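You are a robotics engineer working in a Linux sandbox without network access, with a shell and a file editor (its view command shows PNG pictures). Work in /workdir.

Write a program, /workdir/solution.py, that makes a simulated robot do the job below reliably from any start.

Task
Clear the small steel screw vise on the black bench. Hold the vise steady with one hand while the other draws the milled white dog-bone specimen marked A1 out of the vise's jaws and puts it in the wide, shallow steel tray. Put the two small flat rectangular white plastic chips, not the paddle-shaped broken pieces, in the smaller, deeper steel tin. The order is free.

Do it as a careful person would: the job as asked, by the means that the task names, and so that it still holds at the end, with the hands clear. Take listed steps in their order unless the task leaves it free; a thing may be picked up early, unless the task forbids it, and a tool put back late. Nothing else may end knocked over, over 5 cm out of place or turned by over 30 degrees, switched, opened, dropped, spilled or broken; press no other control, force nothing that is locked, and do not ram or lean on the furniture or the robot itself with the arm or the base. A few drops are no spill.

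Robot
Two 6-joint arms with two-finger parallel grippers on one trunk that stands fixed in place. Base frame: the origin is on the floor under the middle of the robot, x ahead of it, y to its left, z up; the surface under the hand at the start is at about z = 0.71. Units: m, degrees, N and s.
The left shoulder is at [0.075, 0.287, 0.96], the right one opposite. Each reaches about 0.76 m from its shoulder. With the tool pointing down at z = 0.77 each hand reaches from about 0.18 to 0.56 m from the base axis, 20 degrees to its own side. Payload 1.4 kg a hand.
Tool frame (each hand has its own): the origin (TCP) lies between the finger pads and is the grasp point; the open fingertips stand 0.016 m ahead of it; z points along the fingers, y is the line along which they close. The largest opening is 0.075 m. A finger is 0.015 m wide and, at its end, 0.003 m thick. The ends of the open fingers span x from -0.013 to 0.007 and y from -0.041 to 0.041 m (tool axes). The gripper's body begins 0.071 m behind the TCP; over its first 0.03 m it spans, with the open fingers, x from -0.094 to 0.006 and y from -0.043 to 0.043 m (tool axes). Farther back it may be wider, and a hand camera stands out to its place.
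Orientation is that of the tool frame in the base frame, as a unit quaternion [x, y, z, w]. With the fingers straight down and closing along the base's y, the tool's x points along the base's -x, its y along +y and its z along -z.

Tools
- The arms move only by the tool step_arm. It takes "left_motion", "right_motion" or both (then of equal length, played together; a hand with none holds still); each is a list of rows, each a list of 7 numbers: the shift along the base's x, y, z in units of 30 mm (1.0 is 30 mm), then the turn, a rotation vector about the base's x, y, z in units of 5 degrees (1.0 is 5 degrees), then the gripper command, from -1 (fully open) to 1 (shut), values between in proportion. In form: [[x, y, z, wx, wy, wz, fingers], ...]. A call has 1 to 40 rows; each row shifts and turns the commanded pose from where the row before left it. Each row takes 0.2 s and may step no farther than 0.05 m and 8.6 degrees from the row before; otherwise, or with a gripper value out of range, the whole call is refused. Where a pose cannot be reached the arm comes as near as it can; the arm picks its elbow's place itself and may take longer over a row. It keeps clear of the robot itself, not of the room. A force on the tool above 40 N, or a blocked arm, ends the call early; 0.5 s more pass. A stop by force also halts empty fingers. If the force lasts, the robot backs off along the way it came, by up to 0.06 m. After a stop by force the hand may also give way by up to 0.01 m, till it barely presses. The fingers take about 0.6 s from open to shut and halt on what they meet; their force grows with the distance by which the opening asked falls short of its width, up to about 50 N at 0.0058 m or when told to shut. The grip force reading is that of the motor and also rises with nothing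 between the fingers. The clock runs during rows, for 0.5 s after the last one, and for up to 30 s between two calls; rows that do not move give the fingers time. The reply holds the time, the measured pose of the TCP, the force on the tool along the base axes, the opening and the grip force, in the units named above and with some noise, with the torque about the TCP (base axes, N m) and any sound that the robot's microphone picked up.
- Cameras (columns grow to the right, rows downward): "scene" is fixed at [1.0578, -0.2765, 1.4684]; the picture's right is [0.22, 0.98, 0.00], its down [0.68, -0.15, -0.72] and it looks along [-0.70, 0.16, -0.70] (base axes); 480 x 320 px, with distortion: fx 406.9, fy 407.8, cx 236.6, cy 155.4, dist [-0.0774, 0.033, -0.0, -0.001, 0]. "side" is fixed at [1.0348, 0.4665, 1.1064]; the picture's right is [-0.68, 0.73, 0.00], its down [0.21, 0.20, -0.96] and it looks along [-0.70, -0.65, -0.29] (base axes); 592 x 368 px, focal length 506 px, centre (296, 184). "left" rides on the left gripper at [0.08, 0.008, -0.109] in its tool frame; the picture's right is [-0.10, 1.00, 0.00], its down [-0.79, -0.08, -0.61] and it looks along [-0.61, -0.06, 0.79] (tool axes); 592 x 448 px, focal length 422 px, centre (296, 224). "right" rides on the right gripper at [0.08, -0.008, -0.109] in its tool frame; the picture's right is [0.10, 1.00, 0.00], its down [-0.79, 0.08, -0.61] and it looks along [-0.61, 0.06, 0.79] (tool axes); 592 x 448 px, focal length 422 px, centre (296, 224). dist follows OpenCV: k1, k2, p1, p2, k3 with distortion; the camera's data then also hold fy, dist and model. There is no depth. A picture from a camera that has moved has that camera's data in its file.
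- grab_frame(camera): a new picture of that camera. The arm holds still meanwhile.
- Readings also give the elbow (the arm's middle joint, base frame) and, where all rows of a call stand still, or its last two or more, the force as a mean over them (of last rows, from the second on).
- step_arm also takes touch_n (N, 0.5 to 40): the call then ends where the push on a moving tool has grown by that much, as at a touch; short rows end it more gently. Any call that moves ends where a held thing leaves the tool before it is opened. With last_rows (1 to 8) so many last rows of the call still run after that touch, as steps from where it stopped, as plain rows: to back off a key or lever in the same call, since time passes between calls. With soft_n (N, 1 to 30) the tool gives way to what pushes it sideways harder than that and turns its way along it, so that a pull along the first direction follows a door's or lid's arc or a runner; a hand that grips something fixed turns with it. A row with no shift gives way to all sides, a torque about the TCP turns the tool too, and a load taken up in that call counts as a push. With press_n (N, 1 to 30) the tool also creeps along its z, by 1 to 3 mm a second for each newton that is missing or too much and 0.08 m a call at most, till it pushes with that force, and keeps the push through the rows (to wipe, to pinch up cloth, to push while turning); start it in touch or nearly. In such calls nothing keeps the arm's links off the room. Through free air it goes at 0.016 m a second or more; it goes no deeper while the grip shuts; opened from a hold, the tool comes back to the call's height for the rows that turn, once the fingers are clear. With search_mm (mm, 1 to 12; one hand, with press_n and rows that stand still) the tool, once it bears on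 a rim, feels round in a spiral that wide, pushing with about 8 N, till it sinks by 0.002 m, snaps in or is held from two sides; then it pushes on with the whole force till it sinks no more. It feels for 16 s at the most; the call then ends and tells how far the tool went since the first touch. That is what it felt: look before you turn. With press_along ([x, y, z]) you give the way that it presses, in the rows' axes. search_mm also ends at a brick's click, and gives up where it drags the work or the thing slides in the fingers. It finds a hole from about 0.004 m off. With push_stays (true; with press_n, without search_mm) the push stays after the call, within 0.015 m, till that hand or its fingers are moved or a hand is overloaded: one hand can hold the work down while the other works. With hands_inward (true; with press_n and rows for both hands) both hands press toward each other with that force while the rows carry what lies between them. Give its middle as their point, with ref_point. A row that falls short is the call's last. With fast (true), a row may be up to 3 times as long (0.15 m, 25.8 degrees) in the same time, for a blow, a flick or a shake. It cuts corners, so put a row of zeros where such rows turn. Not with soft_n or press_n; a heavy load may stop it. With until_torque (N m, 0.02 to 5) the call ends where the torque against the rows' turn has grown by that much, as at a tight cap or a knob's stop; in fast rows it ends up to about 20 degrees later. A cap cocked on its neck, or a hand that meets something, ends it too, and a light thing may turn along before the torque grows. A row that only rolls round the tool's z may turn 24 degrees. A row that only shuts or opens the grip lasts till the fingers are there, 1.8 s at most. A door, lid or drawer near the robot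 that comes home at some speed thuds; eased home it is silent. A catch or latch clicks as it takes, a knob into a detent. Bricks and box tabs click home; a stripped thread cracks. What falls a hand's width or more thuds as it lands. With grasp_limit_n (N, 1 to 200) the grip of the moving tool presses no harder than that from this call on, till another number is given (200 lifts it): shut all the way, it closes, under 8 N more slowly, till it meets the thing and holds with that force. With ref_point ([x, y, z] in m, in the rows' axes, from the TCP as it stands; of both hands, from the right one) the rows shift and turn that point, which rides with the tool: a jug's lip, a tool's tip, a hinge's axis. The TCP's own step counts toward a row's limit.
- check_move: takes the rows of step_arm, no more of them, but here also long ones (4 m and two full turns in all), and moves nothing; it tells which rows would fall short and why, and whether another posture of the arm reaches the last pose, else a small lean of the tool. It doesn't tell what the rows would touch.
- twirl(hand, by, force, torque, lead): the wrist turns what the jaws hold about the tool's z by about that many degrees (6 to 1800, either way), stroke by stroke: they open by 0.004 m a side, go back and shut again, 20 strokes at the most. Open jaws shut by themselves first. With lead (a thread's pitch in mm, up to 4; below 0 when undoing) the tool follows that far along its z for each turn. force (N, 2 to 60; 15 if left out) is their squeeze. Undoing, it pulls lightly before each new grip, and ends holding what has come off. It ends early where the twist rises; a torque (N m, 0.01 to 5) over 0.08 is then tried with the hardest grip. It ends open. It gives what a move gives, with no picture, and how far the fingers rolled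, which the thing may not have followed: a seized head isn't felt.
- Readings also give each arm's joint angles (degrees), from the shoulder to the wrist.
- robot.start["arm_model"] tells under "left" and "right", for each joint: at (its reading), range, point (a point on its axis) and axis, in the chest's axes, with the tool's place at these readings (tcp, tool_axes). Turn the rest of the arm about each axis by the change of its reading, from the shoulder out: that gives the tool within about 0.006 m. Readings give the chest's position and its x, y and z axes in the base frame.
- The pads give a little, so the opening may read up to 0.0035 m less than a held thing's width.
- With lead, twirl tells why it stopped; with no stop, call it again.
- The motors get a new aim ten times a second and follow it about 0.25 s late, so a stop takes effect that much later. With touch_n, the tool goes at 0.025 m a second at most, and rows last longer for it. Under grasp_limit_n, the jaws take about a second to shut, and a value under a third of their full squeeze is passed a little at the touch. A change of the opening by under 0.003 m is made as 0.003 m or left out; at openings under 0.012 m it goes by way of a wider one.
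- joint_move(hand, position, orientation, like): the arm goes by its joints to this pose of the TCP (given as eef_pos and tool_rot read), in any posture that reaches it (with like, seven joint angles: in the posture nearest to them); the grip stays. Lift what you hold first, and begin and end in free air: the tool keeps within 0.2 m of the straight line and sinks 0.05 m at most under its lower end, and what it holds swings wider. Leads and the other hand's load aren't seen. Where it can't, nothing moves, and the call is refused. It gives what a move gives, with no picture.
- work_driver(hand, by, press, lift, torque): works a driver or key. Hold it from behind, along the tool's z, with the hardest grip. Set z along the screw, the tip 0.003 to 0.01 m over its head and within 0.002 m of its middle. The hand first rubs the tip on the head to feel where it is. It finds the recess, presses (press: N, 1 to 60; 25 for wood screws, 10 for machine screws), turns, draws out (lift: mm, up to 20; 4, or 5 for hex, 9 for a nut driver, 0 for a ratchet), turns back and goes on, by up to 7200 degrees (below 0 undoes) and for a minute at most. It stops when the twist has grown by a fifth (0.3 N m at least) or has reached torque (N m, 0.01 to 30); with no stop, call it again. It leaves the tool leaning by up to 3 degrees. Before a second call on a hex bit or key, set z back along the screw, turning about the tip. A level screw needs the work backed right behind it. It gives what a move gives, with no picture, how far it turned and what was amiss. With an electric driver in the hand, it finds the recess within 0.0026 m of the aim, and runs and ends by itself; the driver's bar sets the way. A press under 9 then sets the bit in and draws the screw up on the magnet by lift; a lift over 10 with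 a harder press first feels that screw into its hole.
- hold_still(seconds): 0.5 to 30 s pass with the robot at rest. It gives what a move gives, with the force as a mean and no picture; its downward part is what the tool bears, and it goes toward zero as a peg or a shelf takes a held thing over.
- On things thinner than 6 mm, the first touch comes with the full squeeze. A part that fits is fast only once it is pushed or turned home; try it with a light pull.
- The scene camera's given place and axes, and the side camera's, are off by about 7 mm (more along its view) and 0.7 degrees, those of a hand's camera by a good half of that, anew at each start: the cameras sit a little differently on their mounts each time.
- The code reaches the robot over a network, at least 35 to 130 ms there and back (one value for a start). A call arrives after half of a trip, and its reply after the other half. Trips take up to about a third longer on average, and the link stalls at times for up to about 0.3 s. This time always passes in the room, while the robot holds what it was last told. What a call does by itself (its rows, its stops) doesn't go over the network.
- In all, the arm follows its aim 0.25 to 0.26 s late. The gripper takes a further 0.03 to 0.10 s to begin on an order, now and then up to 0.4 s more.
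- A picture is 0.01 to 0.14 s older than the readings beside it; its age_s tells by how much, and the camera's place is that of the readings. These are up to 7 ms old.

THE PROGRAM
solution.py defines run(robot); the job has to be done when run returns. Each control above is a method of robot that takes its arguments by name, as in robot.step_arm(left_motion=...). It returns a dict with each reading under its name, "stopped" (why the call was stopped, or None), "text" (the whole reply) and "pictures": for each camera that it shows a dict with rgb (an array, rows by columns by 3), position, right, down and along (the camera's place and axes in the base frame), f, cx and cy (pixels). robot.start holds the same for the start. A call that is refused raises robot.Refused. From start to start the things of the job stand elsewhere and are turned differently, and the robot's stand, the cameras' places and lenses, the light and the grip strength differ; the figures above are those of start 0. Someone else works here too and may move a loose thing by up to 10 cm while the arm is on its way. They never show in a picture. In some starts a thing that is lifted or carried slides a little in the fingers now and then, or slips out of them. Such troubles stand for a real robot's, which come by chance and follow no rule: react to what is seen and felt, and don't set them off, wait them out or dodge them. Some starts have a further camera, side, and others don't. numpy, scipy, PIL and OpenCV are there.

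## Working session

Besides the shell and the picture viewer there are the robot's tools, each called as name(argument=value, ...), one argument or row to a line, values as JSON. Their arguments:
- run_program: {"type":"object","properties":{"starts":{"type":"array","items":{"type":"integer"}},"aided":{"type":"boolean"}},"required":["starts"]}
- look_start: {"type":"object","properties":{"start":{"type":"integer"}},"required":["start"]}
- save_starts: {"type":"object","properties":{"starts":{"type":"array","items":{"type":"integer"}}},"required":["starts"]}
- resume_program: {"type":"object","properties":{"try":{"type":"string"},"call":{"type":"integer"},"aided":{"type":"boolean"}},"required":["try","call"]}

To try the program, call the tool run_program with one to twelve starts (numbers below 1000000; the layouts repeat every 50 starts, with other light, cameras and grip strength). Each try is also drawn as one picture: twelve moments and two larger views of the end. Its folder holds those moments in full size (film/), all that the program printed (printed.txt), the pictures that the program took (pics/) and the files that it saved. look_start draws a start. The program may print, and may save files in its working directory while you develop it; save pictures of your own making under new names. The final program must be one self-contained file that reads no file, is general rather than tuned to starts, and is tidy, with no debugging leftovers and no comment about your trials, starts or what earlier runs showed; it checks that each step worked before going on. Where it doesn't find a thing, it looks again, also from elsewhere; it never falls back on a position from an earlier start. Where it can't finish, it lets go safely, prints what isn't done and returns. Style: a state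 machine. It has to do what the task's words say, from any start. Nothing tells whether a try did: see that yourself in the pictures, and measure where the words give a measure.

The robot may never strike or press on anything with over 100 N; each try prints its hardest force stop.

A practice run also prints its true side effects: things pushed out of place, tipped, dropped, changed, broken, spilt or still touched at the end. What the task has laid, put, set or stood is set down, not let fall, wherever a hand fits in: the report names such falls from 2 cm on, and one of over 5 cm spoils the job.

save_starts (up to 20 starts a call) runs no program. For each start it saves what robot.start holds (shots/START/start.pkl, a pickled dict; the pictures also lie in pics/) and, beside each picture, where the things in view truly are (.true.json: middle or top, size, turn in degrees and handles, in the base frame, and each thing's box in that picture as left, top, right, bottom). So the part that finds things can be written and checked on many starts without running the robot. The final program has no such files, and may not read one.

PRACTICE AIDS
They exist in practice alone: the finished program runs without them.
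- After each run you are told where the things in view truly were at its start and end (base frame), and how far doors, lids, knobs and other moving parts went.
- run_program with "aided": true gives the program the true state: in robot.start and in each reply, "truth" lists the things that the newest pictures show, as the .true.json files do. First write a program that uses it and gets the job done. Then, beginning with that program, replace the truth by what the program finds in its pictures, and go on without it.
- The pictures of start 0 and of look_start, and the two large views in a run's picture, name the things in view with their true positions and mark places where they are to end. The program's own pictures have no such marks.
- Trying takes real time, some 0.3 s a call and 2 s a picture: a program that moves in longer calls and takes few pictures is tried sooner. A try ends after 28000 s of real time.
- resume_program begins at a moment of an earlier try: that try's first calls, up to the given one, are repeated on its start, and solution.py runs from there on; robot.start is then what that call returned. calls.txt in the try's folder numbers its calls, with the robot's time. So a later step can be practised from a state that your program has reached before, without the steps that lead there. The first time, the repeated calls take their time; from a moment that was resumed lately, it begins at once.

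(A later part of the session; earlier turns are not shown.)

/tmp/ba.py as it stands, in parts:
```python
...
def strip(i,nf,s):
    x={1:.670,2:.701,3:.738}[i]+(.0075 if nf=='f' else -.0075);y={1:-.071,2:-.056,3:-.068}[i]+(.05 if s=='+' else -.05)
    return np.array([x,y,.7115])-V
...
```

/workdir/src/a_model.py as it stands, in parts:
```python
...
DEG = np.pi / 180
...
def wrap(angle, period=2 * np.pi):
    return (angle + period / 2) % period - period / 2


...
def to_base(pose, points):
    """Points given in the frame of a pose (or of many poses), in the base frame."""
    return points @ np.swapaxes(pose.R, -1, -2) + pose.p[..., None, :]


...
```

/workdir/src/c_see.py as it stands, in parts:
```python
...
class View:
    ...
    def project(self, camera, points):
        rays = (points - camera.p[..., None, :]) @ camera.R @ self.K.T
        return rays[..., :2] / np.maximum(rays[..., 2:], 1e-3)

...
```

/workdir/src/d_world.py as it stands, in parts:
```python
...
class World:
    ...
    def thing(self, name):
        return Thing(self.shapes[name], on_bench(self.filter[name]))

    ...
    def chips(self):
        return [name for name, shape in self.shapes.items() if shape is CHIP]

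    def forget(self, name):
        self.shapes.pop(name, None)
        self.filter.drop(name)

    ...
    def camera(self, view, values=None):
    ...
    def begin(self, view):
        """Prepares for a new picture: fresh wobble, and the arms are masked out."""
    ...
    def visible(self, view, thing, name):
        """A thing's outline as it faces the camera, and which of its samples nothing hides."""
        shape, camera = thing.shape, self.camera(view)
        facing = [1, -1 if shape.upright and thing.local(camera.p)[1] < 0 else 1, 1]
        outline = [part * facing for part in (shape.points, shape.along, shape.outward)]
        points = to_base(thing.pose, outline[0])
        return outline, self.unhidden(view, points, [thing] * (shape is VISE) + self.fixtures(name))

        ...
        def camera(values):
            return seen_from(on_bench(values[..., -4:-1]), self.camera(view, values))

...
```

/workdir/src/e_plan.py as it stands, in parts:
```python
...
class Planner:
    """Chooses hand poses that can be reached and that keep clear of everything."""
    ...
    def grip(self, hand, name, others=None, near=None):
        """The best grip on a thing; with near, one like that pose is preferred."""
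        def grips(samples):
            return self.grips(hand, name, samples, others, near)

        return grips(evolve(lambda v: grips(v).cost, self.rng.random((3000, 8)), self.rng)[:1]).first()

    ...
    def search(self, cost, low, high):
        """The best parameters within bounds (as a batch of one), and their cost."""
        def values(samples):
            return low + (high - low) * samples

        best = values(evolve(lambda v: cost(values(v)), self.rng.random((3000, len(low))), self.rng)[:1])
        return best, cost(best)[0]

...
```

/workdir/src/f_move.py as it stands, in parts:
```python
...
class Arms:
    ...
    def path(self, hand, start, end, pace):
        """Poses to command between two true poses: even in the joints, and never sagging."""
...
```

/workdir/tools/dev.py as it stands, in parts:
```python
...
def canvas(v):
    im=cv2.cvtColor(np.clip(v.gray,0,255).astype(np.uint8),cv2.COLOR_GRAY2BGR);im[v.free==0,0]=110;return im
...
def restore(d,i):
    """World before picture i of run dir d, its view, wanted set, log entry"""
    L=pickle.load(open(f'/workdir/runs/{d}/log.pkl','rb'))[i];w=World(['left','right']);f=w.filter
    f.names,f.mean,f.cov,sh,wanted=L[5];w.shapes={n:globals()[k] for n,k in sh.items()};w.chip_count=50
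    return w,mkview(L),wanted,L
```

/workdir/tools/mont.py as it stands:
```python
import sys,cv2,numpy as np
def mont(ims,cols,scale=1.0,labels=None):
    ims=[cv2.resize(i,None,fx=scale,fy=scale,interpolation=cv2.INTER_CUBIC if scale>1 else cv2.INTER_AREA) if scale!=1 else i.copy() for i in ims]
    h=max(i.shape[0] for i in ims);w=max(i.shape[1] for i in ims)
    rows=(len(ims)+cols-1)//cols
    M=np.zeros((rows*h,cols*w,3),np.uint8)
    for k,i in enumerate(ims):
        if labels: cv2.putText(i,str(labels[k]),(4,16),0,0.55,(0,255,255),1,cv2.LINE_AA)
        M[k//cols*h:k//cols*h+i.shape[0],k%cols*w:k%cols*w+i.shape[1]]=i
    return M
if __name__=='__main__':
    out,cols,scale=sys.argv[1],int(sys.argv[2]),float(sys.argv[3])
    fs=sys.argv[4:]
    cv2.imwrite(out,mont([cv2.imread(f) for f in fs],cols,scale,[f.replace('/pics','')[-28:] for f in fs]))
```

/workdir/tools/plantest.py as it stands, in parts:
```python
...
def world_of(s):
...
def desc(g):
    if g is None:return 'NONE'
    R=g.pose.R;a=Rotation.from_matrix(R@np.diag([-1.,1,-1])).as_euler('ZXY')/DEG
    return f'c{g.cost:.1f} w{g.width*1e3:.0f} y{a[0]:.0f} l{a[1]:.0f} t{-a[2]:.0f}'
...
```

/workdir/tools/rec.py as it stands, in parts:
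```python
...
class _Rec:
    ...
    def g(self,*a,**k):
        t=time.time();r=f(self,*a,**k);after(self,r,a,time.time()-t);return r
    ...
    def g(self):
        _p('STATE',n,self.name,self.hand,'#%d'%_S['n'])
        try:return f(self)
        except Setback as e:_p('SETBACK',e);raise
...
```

```bash
cd /workdir && awk '/PIC 22 #219/,/STATE choose chip 1 left #239/' runs/015_start25/dev.txt | cut -c1-150; grep -v '^      #' runs/015_start25/dev.txt | cut -c1-190 | tail -n +121 | grep -v 'STATE \(choose\|locate\|let_go\|recover\)'; grep -n -B4 -A3 'blocked' runs/015_start25/dev.txt | cut -c1-220 | head -20
```

```text
   PIC 22 #219 left -tray vise[560 -59 361]e(1 -7 0) -tin chip 1[624 -18 42]e(1 -7 0) -chip 3  0.2s
   PLAN drag left chip 1 (625 -7 22.3 y-25 l-16 t41) w[-15.  74.] o0 c5.9 sp21 1.4s
      #220 432s l n33 d[ 68.6  -9.1 -10.3] -> (625 -9 149.6 y-25 l-15 t41) w0.0 g38 F[ 0. -1.  2.]  
      #221 434s l n6 d[  0.5   1.5 -77.4] -> (626 -8 71.9 y-25 l-16 t41) w0.0 g38 F[-6.  2.  2.]  
      #222 435s l n3 d[-0.3  0.5  0.4] -> (625 -7 68.6 y-25 l-16 t41) w0.0 g38 F[-0.  1.  0.]  
      #223 436s l n2 d[  0.2   0.1 -15. ] -> (627 -8 62.9 y-25 l-16 t42) w0.0 g38 F[-3.  0.  2.]  
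      #224 437s l n2 d[ -2.1   0.8 -15. ] -> (623 -6 43.4 y-24 l-16 t41) w0.0 g38 F[-3.  1.  2.]  
      #225 438s l n2 d[ 2.2 -0.7 -8.5] -> (626 -7 35.8 y-25 l-16 t42) w0.0 g38 F[ 0. -0.  2.]  
      #226 439s l n2 d[-1.1  0.4 -5.4] -> (625 -7 30.9 y-25 l-16 t41) w0.0 g38 F[-1.  0.  2.]  
      #227 440s l n2 d[-0.1  0.2 -3.4] -> (625 -7 26.9 y-25 l-16 t41) w0.0 g38 F[-6.  2.  2.]  
      #228 441s l n2 d[ 0.5 -0.1 -3. ] -> (624 -7 22.7 y-25 l-16 t41) w0.0 g38 F[-6.  3.  3.]  
      #229 442s l n2 d[ 0.9 -0.2 -3. ] -> (628 -8 22.2 y-25 l-16 t42) w0.0 g37 F[ 7. -3. -1.]  
      #230 444s l n2 d[-3.   0.8  0. ] -> (629 -9 21.4 y-25 l-16 t43) w0.0 g38 F[ 7. -4.  0.]  
      #231 445s l n2 d[-3.5  1.6  0.1] -> (629 -8 21.4 y-25 l-16 t43) w0.0 g38 F[ 5. -2. -1.]  
      #232 446s l n2 d[-3.5  1.3  0.1] -> (627 -8 21.6 y-25 l-16 t42) w0.0 g38 F[ 3. -2. -0.]  
      #233 447s l n2 d[-1.8  1.  -3. ] -> (626 -8 21.3 y-25 l-16 t42) w0.0 g38 F[ 2. -1.  1.]  
      #234 448s l n2 d[-0.5  0.7 -3. ] -> (625 -6 21.2 y-24 l-16 t41) w0.0 g38 F[-9.  4.  4.]  
      #235 452s l n18 d[-15.6  73.2   0.1] -> (626 20 13.5 y-32 l-19 t50) w0.0 g38 F[ 3. -7.  5.]  
STATE let_go chip 1 left #235
      #236 453s l n3 d[ 0.1 -0.  20.1] -> (623 35 14.7 y-30 l-18 t48) w0.0 g38 F[ 6. -6.  0.]  
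      #237 455s l n4 d[  3.1 -14.7  40.1] -> (608 49 17.2 y-27 l-18 t42) w0.0 g38 F[ 2. -2. -2.]  
      #238 457s l n8 d[ 18.2 -29.2 117.9] -> (617 34 118.6 y-29 l-19 t45) w0.0 g37 F[-2.  1. -2.]  
      #239 458s l n3 d[  8.8 -13.6  16.2] -> (624 21 132.9 y-32 l-19 t49) w0.0 g38 F[ 1.  0. -2.]  
STATE choose chip 1 left #239
   PLAN drag right chip 5 (685 11 19.3 y-24 l38 t45) w[ -8. -29.] o0 c14.5 sp18 1.5s
STATE drag chip 5 left #276
   PLAN drag left chip 5 (689 30 21.2 y-3 l-18 t50) w[-73.  23.] o0 c10.6 sp15 1.4s
   PIC 27 #280 left -tray -vise -tin chip 5[700 19 95]e(79 27 53)  0.2s
   PLAN drag left chip 5 (689 28 18.9 y67 l-45 t17) w[-72.  30.] o0 c10.9 sp22 1.4s
   PIC 28 #287 left -tray -vise -tin chip 5[700 20 95]e(79 28 53)  0.2s
   PLAN drag left chip 5 (689 24 18.8 y67 l-46 t16) w[-60.  26.] o0 c11.2 sp22 1.4s
SETBACK a move was stopped in row 16 (left hand): the arm was blocked (hand on something outside); the commanded pose is now the measured one
   PIC 29 #311 left -tray vise[561 -60 361]e(2 -8 -1) -tin chip 6[622 -15 42]e(1 -7 -0)  0.3s
STATE assign chip 5 left #311
   PLAN grip left chip 6 (616 -8 14.6 y-47 l0 t42) w30 o50 c36.9 sp21 0.3s
   PLAN drag left chip 6 (624 -5 21.9 y-40 l-14 t46) w[-10.  61.] o0 c5.7 sp24 1.6s
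   PLAN grip right chip 6 (614 -23 15.0 y49 l0 t39) w18 o36 c36.3 sp25 0.4s
   PLAN drag right chip 6 (626 -17 23.0 y-1 l13 t36) w[  8. -48.] o0 c6.6 sp21 2.2s
STATE drag chip 6 right #311
   PIC 30 #314 right -tray vise[560 -58 361]e(1 -6 -1) -tin chip 6[622 -14 42]e(1 -6 -0)  0.4s
   PLAN drag right chip 6 (624 -16 22.9 y51 l0 t42) w[ 18. -47.] o0 c6.4 sp23 1.7s
   PIC 31 #318 right -tray vise[561 -59 361]e(2 -7 -1) -tin -chip 6  0.3s
   PIC 32 #323 right -tray vise[561 -58 361]e(2 -6 -1) -tin chip 6[622 -14 41]e(1 -6 -1)  0.3s
   PLAN drag right chip 6 (623 -13 22.6 y50 l2 t45) w[ 18. -40.] o0 c7.0 sp26 1.7s
   PIC 33 #341 left tray[472 -246 159]e(0 -5 -1) vise[561 -59 361]e(2 -7 -1) -tin chip 7[625 -15 42]e(3 -6 -0)  0.2s
STATE assign chip 6 right #341
   PLAN grip left chip 7 (618 -8 14.6 y-45 l0 t42) w30 o50 c37.0 sp21 0.3s
   PLAN drag left chip 7 (626 -6 22.3 y-28 l-15 t43) w[-5. 53.] o0 c6.9 sp22 1.6s
   PLAN grip right chip 7 (617 -24 14.9 y47 l0 t39) w18 o36 c36.2 sp24 0.4s
   PLAN drag right chip 7 (627 -14 22.7 y44 l0 t44) w[ 17. -49.] o0 c7.2 sp29 1.7s
STATE drag chip 7 right #341
   PIC 34 #344 right -tray vise[561 -59 361]e(2 -7 -1) -tin chip 7[625 -16 42]e(3 -7 -0)  0.2s
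   PLAN drag right chip 7 (624 -20 22.9 y15 l10 t39) w[ 12. -45.] o0 c6.2 sp28 1.7s
   PIC 35 #348 right -tray -vise -tin -chip 7  0.3s
   PIC 36 #353 right -tray vise[561 -60 1]e(2 -8 -1) -tin chip 7[625 -17 42]e(3 -8 -0)  0.3s
   PLAN drag right chip 7 (623 -23 23.1 y15 l9 t38) w[ 11. -49.] o0 c6.2 sp25 1.6s
   PIC 37 #373 left tray[472 -247 159]e(-0 -6 -1) vise[561 -60 1]e(2 -8 -1) -tin chip 8[639 -51 41]e(2 -8 -1)  0.2s
STATE assign chip 7 right #373
   PLAN grip left chip 8 (631 -45 13.7 y-37 l0 t48) w30 o49 c40.2 sp16 0.3s
   PLAN drag left chip 8 (633 -43 21.8 y-23 l-14 t48) w[-10.  69.] o0 c8.3 sp19 1.5s
   PLAN grip right chip 8 (636 -50 15.2 y20 l0 t37) w18 o38 c5.7 sp18 0.4s
   PLAN drag right chip 8 (630 -56 23.3 y9 l3 t37) w[ -3. -79.] o0 c6.0 sp27 1.7s
STATE take chip 8 right #373
   PIC 38 #376 right -tray vise[561 -59 1]e(2 -7 -1) -tin chip 8[639 -50 41]e(2 -7 -1)  0.2s
   PLAN grip right chip 8 (636 -50 15.2 y20 l0 t37) w18 o38 c5.7 sp17 0.4s
   PIC 39 #380 right -tray vise[561 -59 1]e(2 -7 -1) -tin chip 8[639 -51 41]e(2 -8 -1)  0.2s
   PLAN grip right chip 8 (636 -51 15.2 y20 l0 t37) w18 o38 c5.6 sp18 0.4s
STATE put chip 8 right #396
   PLAN setdown right tin (504 258 30.2 y24 l30 t54) w18 o30 c42.2 sp9 0.3s
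STATE hand_over chip 8 right #396
   PIC 40 #398 right -tray vise[560 -57 1]e(1 -5 -1) tin[498 301 126]e(5 -5 -1)  0.2s
   PLAN setdown right None (419 99 21.2 y34 l-2 t39) w18 o30 c0.2 sp111 0.4s
   PIC 41 #413 left -tray vise[560 -57 1]e(1 -5 -1) -tin chip 9[420 98 35]e(3 -3 -0)  0.3s
STATE assign chip 8 right #413
   PLAN grip left chip 9 (420 98 16.0 y34 l0 t-1) w18 o38 c0.1 sp99 0.3s
STATE take chip 9 left #413
   PLAN grip left chip 9 (420 98 16.0 y34 l0 t-1) w18 o38 c0.1 sp99 0.4s
   PIC 42 #417 left -tray -vise -tin chip 9[419 98 35]e(2 -3 -0)  0.6s
   PLAN grip left chip 9 (419 98 16.0 y34 l0 t-1) w18 o38 c0.1 sp100 0.5s
STATE put chip 9 left #432
   PLAN setdown left tin (504 283 28.3 y39 l-7 t14) w18 o30 c0.7 sp124 0.4s
   PLAN setdown left tin (505 283 28.1 y47 l-8 t12) w18 o30 c0.7 sp123 0.4s
   PIC 43 #436 left -tray -vise tin[498 303 127]e(5 -3 -0)  0.5s
   PLAN setdown left tin (505 284 28.0 y47 l-8 t12) w18 o30 c0.7 sp122 0.9s
STATE finish chip 9 left #449
400-      #302 574s l n2 d[ 0.3 -2.6 -3. ] -> (692 25 13.7 y67 l-46 t17) w0.0 g42 F[-3.  0.  4.]  
401-      #303 575s l n2 d[-2.7 -1.5  0. ] -> (692 25 13.5 y67 l-46 t17) w0.0 g42 F[-5.  2.  4.]  
402-      #304 576s l n2 d[-2.5 -1.4  0. ] -> (691 24 13.7 y67 l-47 t16) w0.0 g42 F[-3.  2.  3.]  
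403-      #305 577s l n2 d[-2.2 -0.5 -3. ] -> (691 24 13.7 y67 l-47 t16) w0.0 g41 F[ 0. -0.  4.]  
404:      #306 582s l n16 d[-59.5  25.1  -0.3] -> (667 34 16.8 y71 l-58 t12) w0.0 g41 F[ 0. -1. -1.] stopped in row 16 (left hand): the arm was blocked (hand on something outside); the commanded pose is now the measured 
405:SETBACK a move was stopped in row 16 (left hand): the arm was blocked (hand on something outside); the commanded pose is now the measured one
406-STATE recover chip 5 left #306
407-STATE let_go chip 5 left #306
408-      #307 583s l n3 d[ 0.  -0.  20.1] -> (661 36 19.7 y71 l-55 t13) w0.0 g41 F[ 4. -1. -4.]  
```

```bash
cd /workdir && grep -v '^      #' runs/015_start23/dev.txt | cut -c1-190 | grep -v 'STATE \(choose\|locate\|let_go\|recover\)' | head -70
```

```text
STATE calibrate None None #0
   CAL left True [ 2.153 -0.887 -6.776]
   CAL right True [-0.766  4.464  1.42 ]
   PIC 2 #5 scene tray[546 -314 126]e(-5 -9 1) vise[600 39 1]e(-7 -8 1)  0.5s
   PIC 3 #6 side tray[550 -312 126]e(-1 -7 1) vise[607 40 0]e(-0 -7 0) tin[472 298 9]e(-2 -8 0)  0.1s
   PIC 4 #8 right tray[549 -307 126]e(-2 -2 1) -vise -tin  1.2s
   PIC 5 #10 right -tray vise[606 47 -0]e(-1 -0 -0) -tin specimen[718 47 177]e(-1 -0 1) chip 1[462 113 139]e(-1 0 -1)  0.7s
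   PIC 6 #13 left -tray -vise tin[473 307 9]e(-1 1 0) -specimen chip 1[462 113 140]e(-1 0 -0) chip 2[522 127 150]e(-1 0 1)  0.7s
STATE assign None None #13
   PLAN hold left  (569 53 35.7 y1 l-25 t51) w26 o46 c78.7 sp146 3.7s
   PLAN drag right specimen (673 41 36.2 y15 l30 t53) w[-30. -72.] o0 c11.8 sp13 1.8s
   PLAN hold right  (578 47 35.9 y-0 l26 t49) w26 o44 c7.9 sp85 2.2s
STATE hold_vise specimen left #13
   PLAN hold right  (574 47 35.9 y1 l27 t48) w26 o46 c8.0 sp89 2.0s
   PIC 7 #18 right -tray -tin -specimen -chip 1 -chip 2  0.4s
SETBACK the vise is no longer where it was
   PIC 8 #22 scene -tray -tin -specimen -chip 1 -chip 2 vise[606 47 -0]e(-1 -0 -0)  0.1s
   PIC 9 #23 side -tray -tin -specimen -chip 1 -chip 2 vise[606 47 -0]e(-1 -0 -0)  0.0s
STATE assign specimen left #23
   PLAN hold left  (579 51 37.6 y-2 l-13 t38) w26 o46 c77.6 sp86 2.1s
   PLAN drag right specimen (673 41 36.3 y16 l28 t55) w[-31. -69.] o0 c11.7 sp16 1.4s
   PLAN hold right  (578 47 35.9 y1 l26 t49) w26 o46 c7.8 sp86 2.0s
   PLAN drag left specimen (680 52 38.6 y-17 l-1 t51) w[-18.  33.] o0 c10.6 sp25 1.6s
STATE hold_vise specimen left #23
   PLAN hold right  (575 47 37.6 y-1 l20 t36) w26 o46 c37.8 sp46 2.0s
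SETBACK the right hand has no way to the vise
STATE assign specimen left #23
   PLAN hold left  (572 52 35.5 y-1 l-25 t52) w26 o46 c78.8 sp145 2.1s
   PLAN drag right specimen (669 41 36.4 y16 l29 t53) w[-24. -72.] o0 c12.2 sp15 1.5s
   PLAN hold right  (570 47 36.4 y-0 l23 t46) w26 o45 c7.8 sp81 2.1s
   PLAN drag left specimen (694 50 37.9 y-30 l13 t53) w[-18.  36.] o0 c10.8 sp22 1.6s
STATE hold_vise specimen left #23
   PLAN hold right  (572 46 36.2 y-2 l28 t45) w26 o46 c7.8 sp85 2.3s
   PIC 10 #25 right -tray -tin -specimen -chip 1 -chip 2 vise[608 48 -0]e(1 1 -0)  0.4s
   PLAN hold right  (575 47 35.9 y3 l25 t49) w26 o46 c7.9 sp87 2.1s
STATE take specimen left #33
   PIC 11 #35 left -tray -tin -chip 1 -chip 2 -vise  0.7s
SETBACK the specimen is no longer where it was
STATE assign specimen left #41
   PLAN grip left chip 1 (462 115 16.0 y-40 l0 t-0) w18 o38 c0.0 sp50 0.4s
   PLAN grip left chip 2 (522 129 16.0 y-30 l0 t7) w18 o38 c0.0 sp28 0.5s
STATE take chip 1 left #41
   PLAN grip left chip 1 (462 115 16.0 y-40 l0 t-0) w18 o38 c0.0 sp51 0.5s
   PIC 12 #45 left -tray -tin chip 1[462 114 140]e(-1 1 -0) chip 2[522 129 150]e(-1 2 1) -vise  0.6s
   PLAN grip left chip 1 (462 114 16.0 y-40 l0 t0) w18 o38 c0.0 sp51 0.5s
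STATE put chip 1 left #61
   PLAN setdown left tin (470 304 29.8 y10 l-5 t7) w18 o30 c0.1 sp112 0.4s
   PLAN setdown left tin (472 314 30.3 y-72 l-3 t10) w18 o30 c0.3 sp109 0.4s
   PIC 13 #65 left -tray tin[473 308 9]e(-1 2 0) -chip 2 -vise  0.7s
   PLAN setdown left tin (462 312 30.2 y-72 l-3 t10) w18 o30 c0.3 sp120 0.4s
STATE assign chip 1 left #79
   PLAN grip left chip 2 (521 129 16.0 y-30 l0 t7) w18 o38 c0.0 sp29 0.4s
STATE take chip 2 left #79
   PLAN grip left chip 2 (521 129 16.0 y-30 l0 t7) w18 o38 c0.0 sp29 0.5s
   PIC 14 #83 left -tray -tin chip 2[523 129 149]e(-0 2 -0) vise[605 49 2]e(-2 -0 -1)  0.5s
   PLAN grip left chip 2 (522 129 16.0 y-30 l0 t7) w18 o38 c0.0 sp28 0.5s
STATE put chip 2 left #100
   PLAN setdown left tin (488 306 29.7 y13 l-8 t16) w18 o30 c0.5 sp136 0.4s
   PLAN setdown left tin (491 317 29.4 y-80 l7 t15) w18 o30 c0.5 sp110 0.3s
   PIC 15 #104 left -tray tin[474 308 9]e(-0 2 -0) -vise  0.8s
   PLAN setdown left tin (491 316 29.4 y-79 l6 t15) w18 o30 c0.5 sp113 0.4s
   PIC 16 #120 right -tray -tin vise[606 50 3]e(-1 1 -0) specimen[718 49 177]e(-1 2 0)  0.6s
STATE assign chip 2 left #120
   PLAN hold left  (624 108 40.8 y-85 l4 t55) w30 o48 c45.3 sp13 2.5s
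   PLAN drag right specimen (671 42 36.4 y12 l29 t53) w[-15. -46.] o0 c13.8 sp15 1.4s
   PLAN hold right  (570 48 36.2 y2 l24 t47) w26 o45 c7.3 sp84 1.9s
STATE hold_vise specimen left #120
   PLAN hold right  (576 48 35.5 y5 l29 t51) w26 o46 c8.1 sp94 1.9s
   PIC 17 #124 right -tray -tin vise[606 50 3]e(-1 1 -0) -specimen  0.4s
   PLAN hold right  (574 48 35.6 y4 l28 t51) w26 o46 c7.5 sp94 2.2s
```

```bash
cd /workdir && python3 - <<'E'
import sys;sys.path.insert(0,'tools')
from dev import *
ims=[]
for d,i in(('015_start23',7),('015_start23',11),('015_start23',17),('015_start23',18)):
    w,v,wanted,L=restore(d,i);w.begin(v);im=canvas(v);cam=w.camera(v)
    for n in w.shapes:
        th=w.thing(n);o,sh=w.visible(v,th,n)
        for u in v.project(cam,to_base(th.pose,o[0]))[sh]:cv2.circle(im,(int(u[0]*8),int(u[1]*8)),9,(0,0,255),-1,cv2.LINE_AA,3)
    ims.append(im)
cv2.imwrite('v/a.png',np.vstack([np.hstack(ims[:2]),np.hstack(ims[2:])]))
E
grep -v '^      #' runs/015_start23/dev.txt | cut -c1-190 | grep -v 'STATE \(choose\|locate\|let_go\|recover\)' | tail -n +71; cat tools/plantest.py
```

```text
STATE take specimen left #136
   PIC 18 #138 left -tray -tin vise[605 50 3]e(-2 1 -1) specimen[717 48 175]e(-2 1 -2)  0.3s
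   PLAN grip left specimen (681 55 22.5 y-23 l-9 t49) w2 o22 c4.2 sp17 0.3s
   PIC 19 #142 left -tray -tin vise[605 51 4]e(-2 2 -0) specimen[718 49 175]e(-1 1 -2) chip 3[745 127 95]e(248 -187 -7)  0.2s
   PLAN grip left specimen (682 56 22.5 y-23 l-9 t49) w2 o22 c4.1 sp17 0.4s
STATE put specimen left #153
   PLAN setdown left tray (480 -201 30.9 y-56 l0 t49) w2 o14 c37.2 sp33 0.2s
STATE hand_over specimen left #159
   PIC 20 #161 left tray[549 -303 125]e(-2 2 0) -tin vise[606 50 4]e(-1 1 -0) chip 3[745 128 94]e(248 -186 -8)  0.2s
   PLAN setdown left None (421 0 26.7 y-86 l5 t47) w2 o14 c0.2 sp172 0.3s
   PIC 21 #176 right -tray -tin -vise -chip 3 specimen[424 -33 94]e(-5 3 -0)  0.8s
STATE assign specimen left #176
   PLAN grip right specimen (421 -1 24.3 y94 l-0 t1) w2 o22 c0.1 sp43 0.3s
STATE take specimen right #176
   PLAN grip right specimen (421 -0 26.0 y94 l0 t-1) w2 o22 c0.1 sp35 0.4s
   PIC 22 #180 right -tray -tin -vise -chip 3 -specimen  0.5s
   PIC 23 #185 right -tray -tin -vise -chip 3 specimen[424 -34 94]e(-5 2 -0)  0.3s
   PLAN grip right specimen (427 -67 25.4 y94 l-0 t-1) w2 o22 c0.1 sp76 0.4s
   PIC 24 #189 right -tray -tin -vise -chip 3 specimen[424 -34 94]e(-5 2 -1)  0.2s
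   PLAN grip right specimen (422 -0 25.6 y94 l0 t-1) w2 o22 c0.1 sp35 0.4s
   PIC 25 #196 right -tray -tin -vise -chip 3 -specimen  0.5s
   PIC 26 #201 right -tray -tin -vise -chip 3 specimen[425 -35 94]e(-4 1 -0)  0.4s
   PLAN grip right specimen (427 -68 24.7 y94 l0 t-1) w2 o22 c0.1 sp75 0.4s
   PIC 27 #205 right -tray -tin -vise -chip 3 specimen[425 -34 94]e(-4 2 -0)  0.2s
   PLAN grip right specimen (427 -67 23.8 y94 l0 t-1) w2 o22 c0.1 sp75 0.4s
STATE put specimen right #218
   PLAN setdown right tray (517 -300 29.9 y-9 l1 t-1) w2 o14 c0.0 sp32 0.4s
   PLAN setdown right tray (515 -296 29.7 y-11 l0 t-2) w2 o14 c0.0 sp31 0.3s
   PIC 28 #222 right tray[548 -305 125]e(-3 0 0) -tin -vise -chip 3  0.2s
   PLAN setdown right tray (510 -290 29.9 y-11 l0 t-1) w2 o14 c0.0 sp38 0.3s
STATE finish specimen right #238
exec(open('/workdir/tools/dev.py').read())
cv2.setNumThreads(1);from tr import truth
def world_of(s):
    w=World(['left','right']);n=0
    seen=[]
    for k,p in tplaces(truth(s)):
        if any(k==kk and np.linalg.norm(p[:2]-pp[:2])<.01 for kk,pp in seen):continue
        seen.append((k,p));name=k
        if k=='chip':n+=1;name=f'chip {n}'
        w.shapes[name]=SHAPES[k][0] if not(k=='specimen' and s==5) else LYING
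        w.filter.reset(name,[1e-3]*3,p)
    return w
def desc(g):
    if g is None:return 'NONE'
    R=g.pose.R;a=Rotation.from_matrix(R@np.diag([-1.,1,-1])).as_euler('ZXY')/DEG
    return f'c{g.cost:.1f} w{g.width*1e3:.0f} y{a[0]:.0f} l{a[1]:.0f} t{-a[2]:.0f}'
if __name__=='__main__':
  for s in map(int,sys.argv[1:]):
    w=world_of(s);P=Planner(w);t0=time.time();out=f'{s} V{w.filter["vise"][:2]}'
    P.crowded_from=w.filter['vise'][0]+.1
    for hand in('right','left'):
        h=P.hold(OTHER[hand]);o=arm_spheres(OTHER[hand],h.pose,h.opening);d=P.grip(hand,'specimen',o);a,r=arm_spheres(hand,d.pose,d.opening)
        ap=min((np.linalg.norm(a[:,None]+l*UP-o[0],axis=2)-r-r[:,None]).min() for l in(0,.04,.09))
        out+=f' | {hand[0]} '+desc(d)+f' sp{inverse(hand,d.pose)[1]*1e3:.0f} hold '+desc(h)+f' ap{ap*1e3:.0f}'
        if d.cost<UNFIT:break
    print(out,round(time.time()-t0,1),flush=True);continue
    w.forget('specimen')
    for n in w.chips():
        g=P.grip('left',n);out+=f' | {n} '+desc(g)
        if g:
            ld=held_points(w.thing(n),g.pose,g);p=P.setdown('left','tin',ld,g.width+.012,(None,[]));out+=' put '+desc(p and Grip(p,0,0,0))
    print(out,round(time.time()-t0,1),flush=True)
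```

View /workdir/v/a.png

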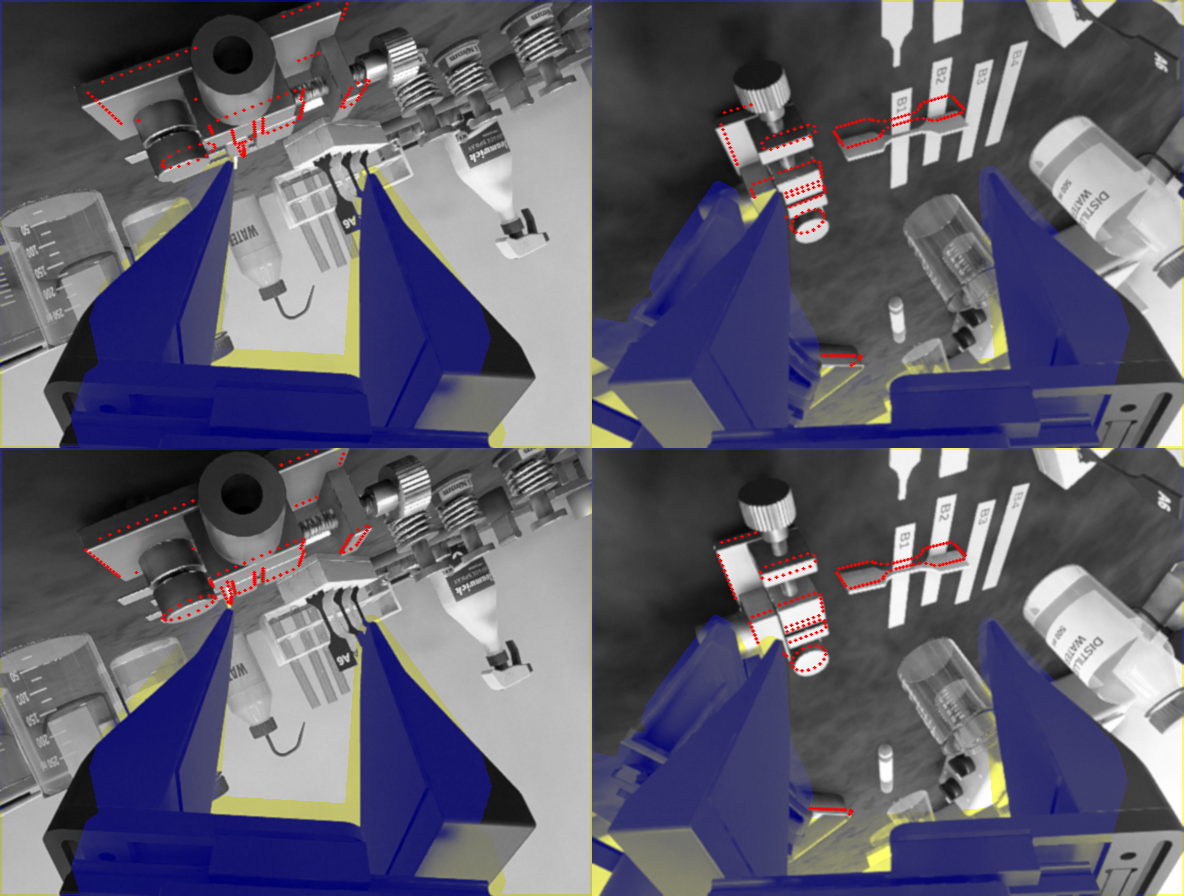

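```bash
cd /workdir/tools && cat > chiptest.py <<'E'
exec(open('/workdir/tools/plantest.py').read().split("if __name__")[0])
for s in map(int,sys.argv[1:]):
    w=world_of(s);P=Planner(w);V=w.filter['vise'];P.crowded_from=V[0]+.1;w.forget('specimen')
    out=f'{s} V{np.round(V[:2]*1e3)}'
    for n in w.chips():
        c=w.filter[n];g=P.grip('left',n);out+=f' | ({c[0]*1e3:.0f},{c[1]*1e3:.0f}) rel({(c[0]-V[0])*1e3:.0f},{(c[1]-V[1])*1e3:.0f},{wrap(c[2],np.pi)/DEG:.0f})'
        out+=' c%.1f'%g.cost if g.cost<2 else ' L '+desc(g)+' R '+desc(P.grip('right',n))
    print(out,flush=True)
E
(python3 chiptest.py $(seq 0 14) > /tmp/c1.txt &  python3 chiptest.py $(seq 15 29) > /tmp/c2.txt; wait); cat /tmp/c1.txt /tmp/c2.txt
```

```text
0 V[557. -53.] | (415,-55) rel(-142,-2,65) c0.2 | (430,74) rel(-127,127,-55) c0.0
1 V[507.  -3.] | (383,119) rel(-124,122,-60) c0.0 | (580,75) rel(73,78,85) c0.8
2 V[557.  -3.] | (463,-9) rel(-94,-6,-76) c0.1 | (591,116) rel(34,119,19) c1.6
3 V[557.  47.] | (598,131) rel(41,84,61) L c4.6 w18 y40 l0 t30 R c41.3 w18 y46 l0 t48 | (584,179) rel(27,132,-62) c0.3
4 V[507.  -3.] | (454,81) rel(-53,84,0) c0.0 | (382,129) rel(-125,132,31) c0.1
5 V[607.  -3.] | (534,60) rel(-73,63,8) c0.2 | (692,-15) rel(85,-12,7) L c75.4 w18 y-5 l0 t62 R c41.7 w18 y18 l0 t48
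6 V[507.  -3.] | (436,-12) rel(-71,-9,2) c0.3 | (542,190) rel(35,193,-12) c0.2
7 V[557. -53.] | (392,136) rel(-165,189,84) c0.1 | (463,46) rel(-94,99,-73) c0.0
8 V[557.  47.] | (603,188) rel(46,141,74) c0.8 | (483,59) rel(-74,12,56) c0.2
9 V[557.  -3.] | (482,81) rel(-75,84,87) c0.1 | (460,167) rel(-97,170,-42) c0.0
10 V[507.  -3.] | (422,141) rel(-85,144,-26) c0.5 | (450,96) rel(-57,99,51) c0.2
11 V[557.  -3.] | (466,93) rel(-91,96,73) c0.2 | (477,214) rel(-80,217,66) c0.3
12 V[507.  -3.] | (528,159) rel(21,162,-39) c0.1 | (489,104) rel(-18,107,-62) c0.2
13 V[557.  -3.] | (397,40) rel(-160,43,49) c0.2 | (529,113) rel(-28,116,54) c0.2
14 V[557.  -3.] | (458,12) rel(-99,15,83) c0.1 | (650,195) rel(93,198,-18) L c3.1 w18 y-20 l0 t29 R c339.3 w30 y64 l-0 t62
15 V[507.  -3.] | (397,232) rel(-110,235,-59) c0.1 | (409,185) rel(-98,188,14) c0.3
16 V[557. -53.] | (597,97) rel(40,150,35) c1.2 | (468,29) rel(-89,82,-24) c0.0
17 V[507. -53.] | (398,103) rel(-109,156,-14) c0.0 | (581,147) rel(74,200,-58) c1.0
18 V[557.  47.] | (470,33) rel(-87,-14,-32) c0.2 | (524,172) rel(-33,125,30) c0.1
19 V[557.  -3.] | (436,61) rel(-121,64,51) c0.2 | (590,108) rel(33,111,-72) c1.0
20 V[557. -53.] | (446,-48) rel(-111,5,-80) c0.1 | (477,-15) rel(-80,38,-52) c0.2
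21 V[557.  -3.] | (462,97) rel(-95,100,80) c0.1 | (590,105) rel(33,108,-17) L c35.6 w18 y-18 l0 t23 R c37.7 w30 y74 l0 t57
22 V[507.  -3.] | (372,223) rel(-135,226,-54) c0.0 | (423,164) rel(-84,167,-26) c0.0
23 V[607.  47.] | (463,113) rel(-144,66,-40) c0.0 | (523,127) rel(-84,80,-31) c0.0
24 V[607. -53.] | (497,42) rel(-110,95,36) c0.2 | (549,160) rel(-58,213,64) c0.2
25 V[557. -53.] | (505,185) rel(-52,238,5) c0.0 | (624,-12) rel(67,41,44) L c36.9 w30 y-43 l0 t41 R c35.9 w18 y47 l0 t39
26 V[557.  47.] | (407,235) rel(-150,188,-66) c0.1 | (636,252) rel(79,205,58) c1.9
27 V[557.  -3.] | (450,109) rel(-107,112,-40) c0.6 | (548,102) rel(-9,105,-26) c1.4
28 V[507.  47.] | (477,265) rel(-30,218,66) c0.2 | (541,262) rel(34,215,-9) c0.2
29 V[557.  47.] | (472,250) rel(-85,203,-6) c0.0 | (476,106) rel(-81,59,-15) c0.0
```

```bash
cd /workdir && cat > tools/lag.py <<'E'
import re,glob,sys,numpy as np
for d in sorted(sum([glob.glob(f'runs/{p}/dev.txt') for p in sys.argv[1:]],[])):
    st='';seq=[];prev=None;plan=''
    def flush():
        global seq
        if len(seq)>3:
            lag=0;o=[]
            for c,z0,z1,F in seq:
                lag=max(0,lag-c-(z0-z1));o.append('%.0f:%.0f'%(z1-gz,lag))
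            print(d.split('/')[1][4:],st[:14],' '.join(o))
        seq=[]
    for l in open(d):
        s=l.strip()
        m=re.match(r'#\d+ \d+s (\w) n(\d+) d\[(.*?)\] -> \(\S+ \S+ (\S+) .*F\[(.*?)\]',s)
        if m:
            dz=float(m[3].split()[2]);z=float(m[4])
            if m[2]=='2' and prev is not None and z<100 and (seq or dz<-10):seq.append((dz,prev,z,m[5]))
            else:flush()
            prev=z
        else:
            flush()
            if s.startswith('STATE'):st=s[6:]
            if s.startswith('PLAN'):gz=float(re.search(r'\(\S+ \S+ (\S+)',s)[1])
E
python3 tools/lag.py '015_start3' '015_start23' '015_start25' '010_start0' | cut -c1-200
```

```text
start23 hold_vise spec 34:0 22:1 11:0 6:0 4:0 0:0
start23 take chip 1 le 40:9 26:10 16:10 10:10 7:12 7:11 4:11 4:14 4:17
start23 put chip 1 lef 60:2 44:2 29:2 19:3 9:1 4:0 1:0
start23 take chip 2 le 47:10 36:14 18:11 12:12 9:13 6:14 3:14 3:17 3:20
start23 put chip 2 lef 65:3 51:3 35:2 21:3 13:3 6:1 3:1 0:1
start23 hold_vise spec 43:9 28:8 13:5 7:4 7:7 5:5 4:7 2:8 -0:8
start23 take specimen  34:1 17:0 8:0 5:0 6:4 1:2
start23 hand_over spec 39:3 22:2 14:2 8:2 4:0 -0:0
start23 take specimen  41:6 25:6 15:6 10:6 4:4 3:4 2:6 0:6
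start23 put specimen r 65:5 48:4 35:5 17:1 12:3 7:3 4:3 3:5 1:3
start25 hold_vise spec 37:6 20:5 11:3 7:4 6:6 1:3
start25 take specimen  35:1 15:0 16:7 16:7 16:7 16:13 15:18 15:24 14:30 14:35 13:40 13:45 -5:32 -5:27 -4:23 -4:18 -4:14 -4:10 -2:9 -4:5 -3:2 -3:0
start25 drag specimen  46:13 40:23 20:18 12:18 11:21 5:20 4:22 -2:19 -2:22 -3:24 -3:27 -3:27 -3:27 -3:30
start25 hold_vise spec 45:12 32:14 19:14 14:16 3:11 3:13 2:16
start25 take specimen  32:0 19:0 13:2 9:3 6:3 3:3 1:4 0:7 0:9
start25 put specimen r 66:2 50:1 35:1 21:1 14:2 13:6 13:7 13:7 12:11 10:14 6:14 4:15 2:16 2:17 1:18
start25 take chip 2 le 36:2 20:0 11:0 8:1 4:0 1:1 1:4 1:6
start25 put chip 2 lef 65:2 51:4 36:3 21:3 11:2 8:3 6:5 -0:1 0:1
start25 drag chip 1 le 41:9 21:5 13:6 9:6 5:6 0:4 -0:7 -1:6 -1:6 -1:6 -1:9 -1:12
start25 drag chip 4 le 34:1 17:0 12:2 9:3 6:4 0:1 -0:4 -1:3 -2:5 -2:5 -2:5 -2:8
start25 drag chip 5 le 32:0 24:4 20:10 14:12 11:15 11:19 10:22 9:26 8:28 7:31 7:33 -3:26 -5:24 -5:27 -5:27 -5:27 -5:30
start25 drag chip 6 ri 35:2 16:0 14:4 9:5 2:2 -2:1 -2:3 -3:6
start25 drag chip 7 ri 35:0 20:0 10:0 4:0 1:0 2:4 -1:0 -1:1 -1:4 -1:7
start25 take chip 8 ri 49:14 34:14 16:11 12:13 5:11 2:11 2:14 2:16 2:19 1:22
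start25 hand_over chip 39:0 22:0 14:1 10:2 4:1 0:0
start25 take chip 9 le 36:2 22:2 13:2 6:1 3:0 2:2 0:4 0:6 -0:9
start25 put chip 9 lef 65:2 50:3 34:2 22:3 13:3 8:4 4:3 -2:0
start3 hold_vise spec 49:13 31:10 18:10 12:11 10:14 5:13 -0:11
start3 take specimen  33:0 16:0 12:2 8:3 4:2 3:5 1:5
start3 put specimen r 68:1 53:1 37:0 23:1 14:0 8:0 5:0 1:0
start3 take chip 1 le 40:8 18:0 15:5 10:6 6:6 2:5 2:8 2:11
start3 put chip 1 lef 65:2 52:4 37:4 22:5 13:4 7:4 5:4 -0:2
start3 drag chip 2 le 35:2 21:2 8:0 8:3 6:4 0:1 -1:3 -1:6 -2:9
start3 take chip 4 le 33:1 20:1 16:5 9:4 2:2 2:1 2:4 2:7
start3 put chip 4 lef 66:1 54:4 38:3 21:1 15:4 8:3 6:4 2:3 1:4
```

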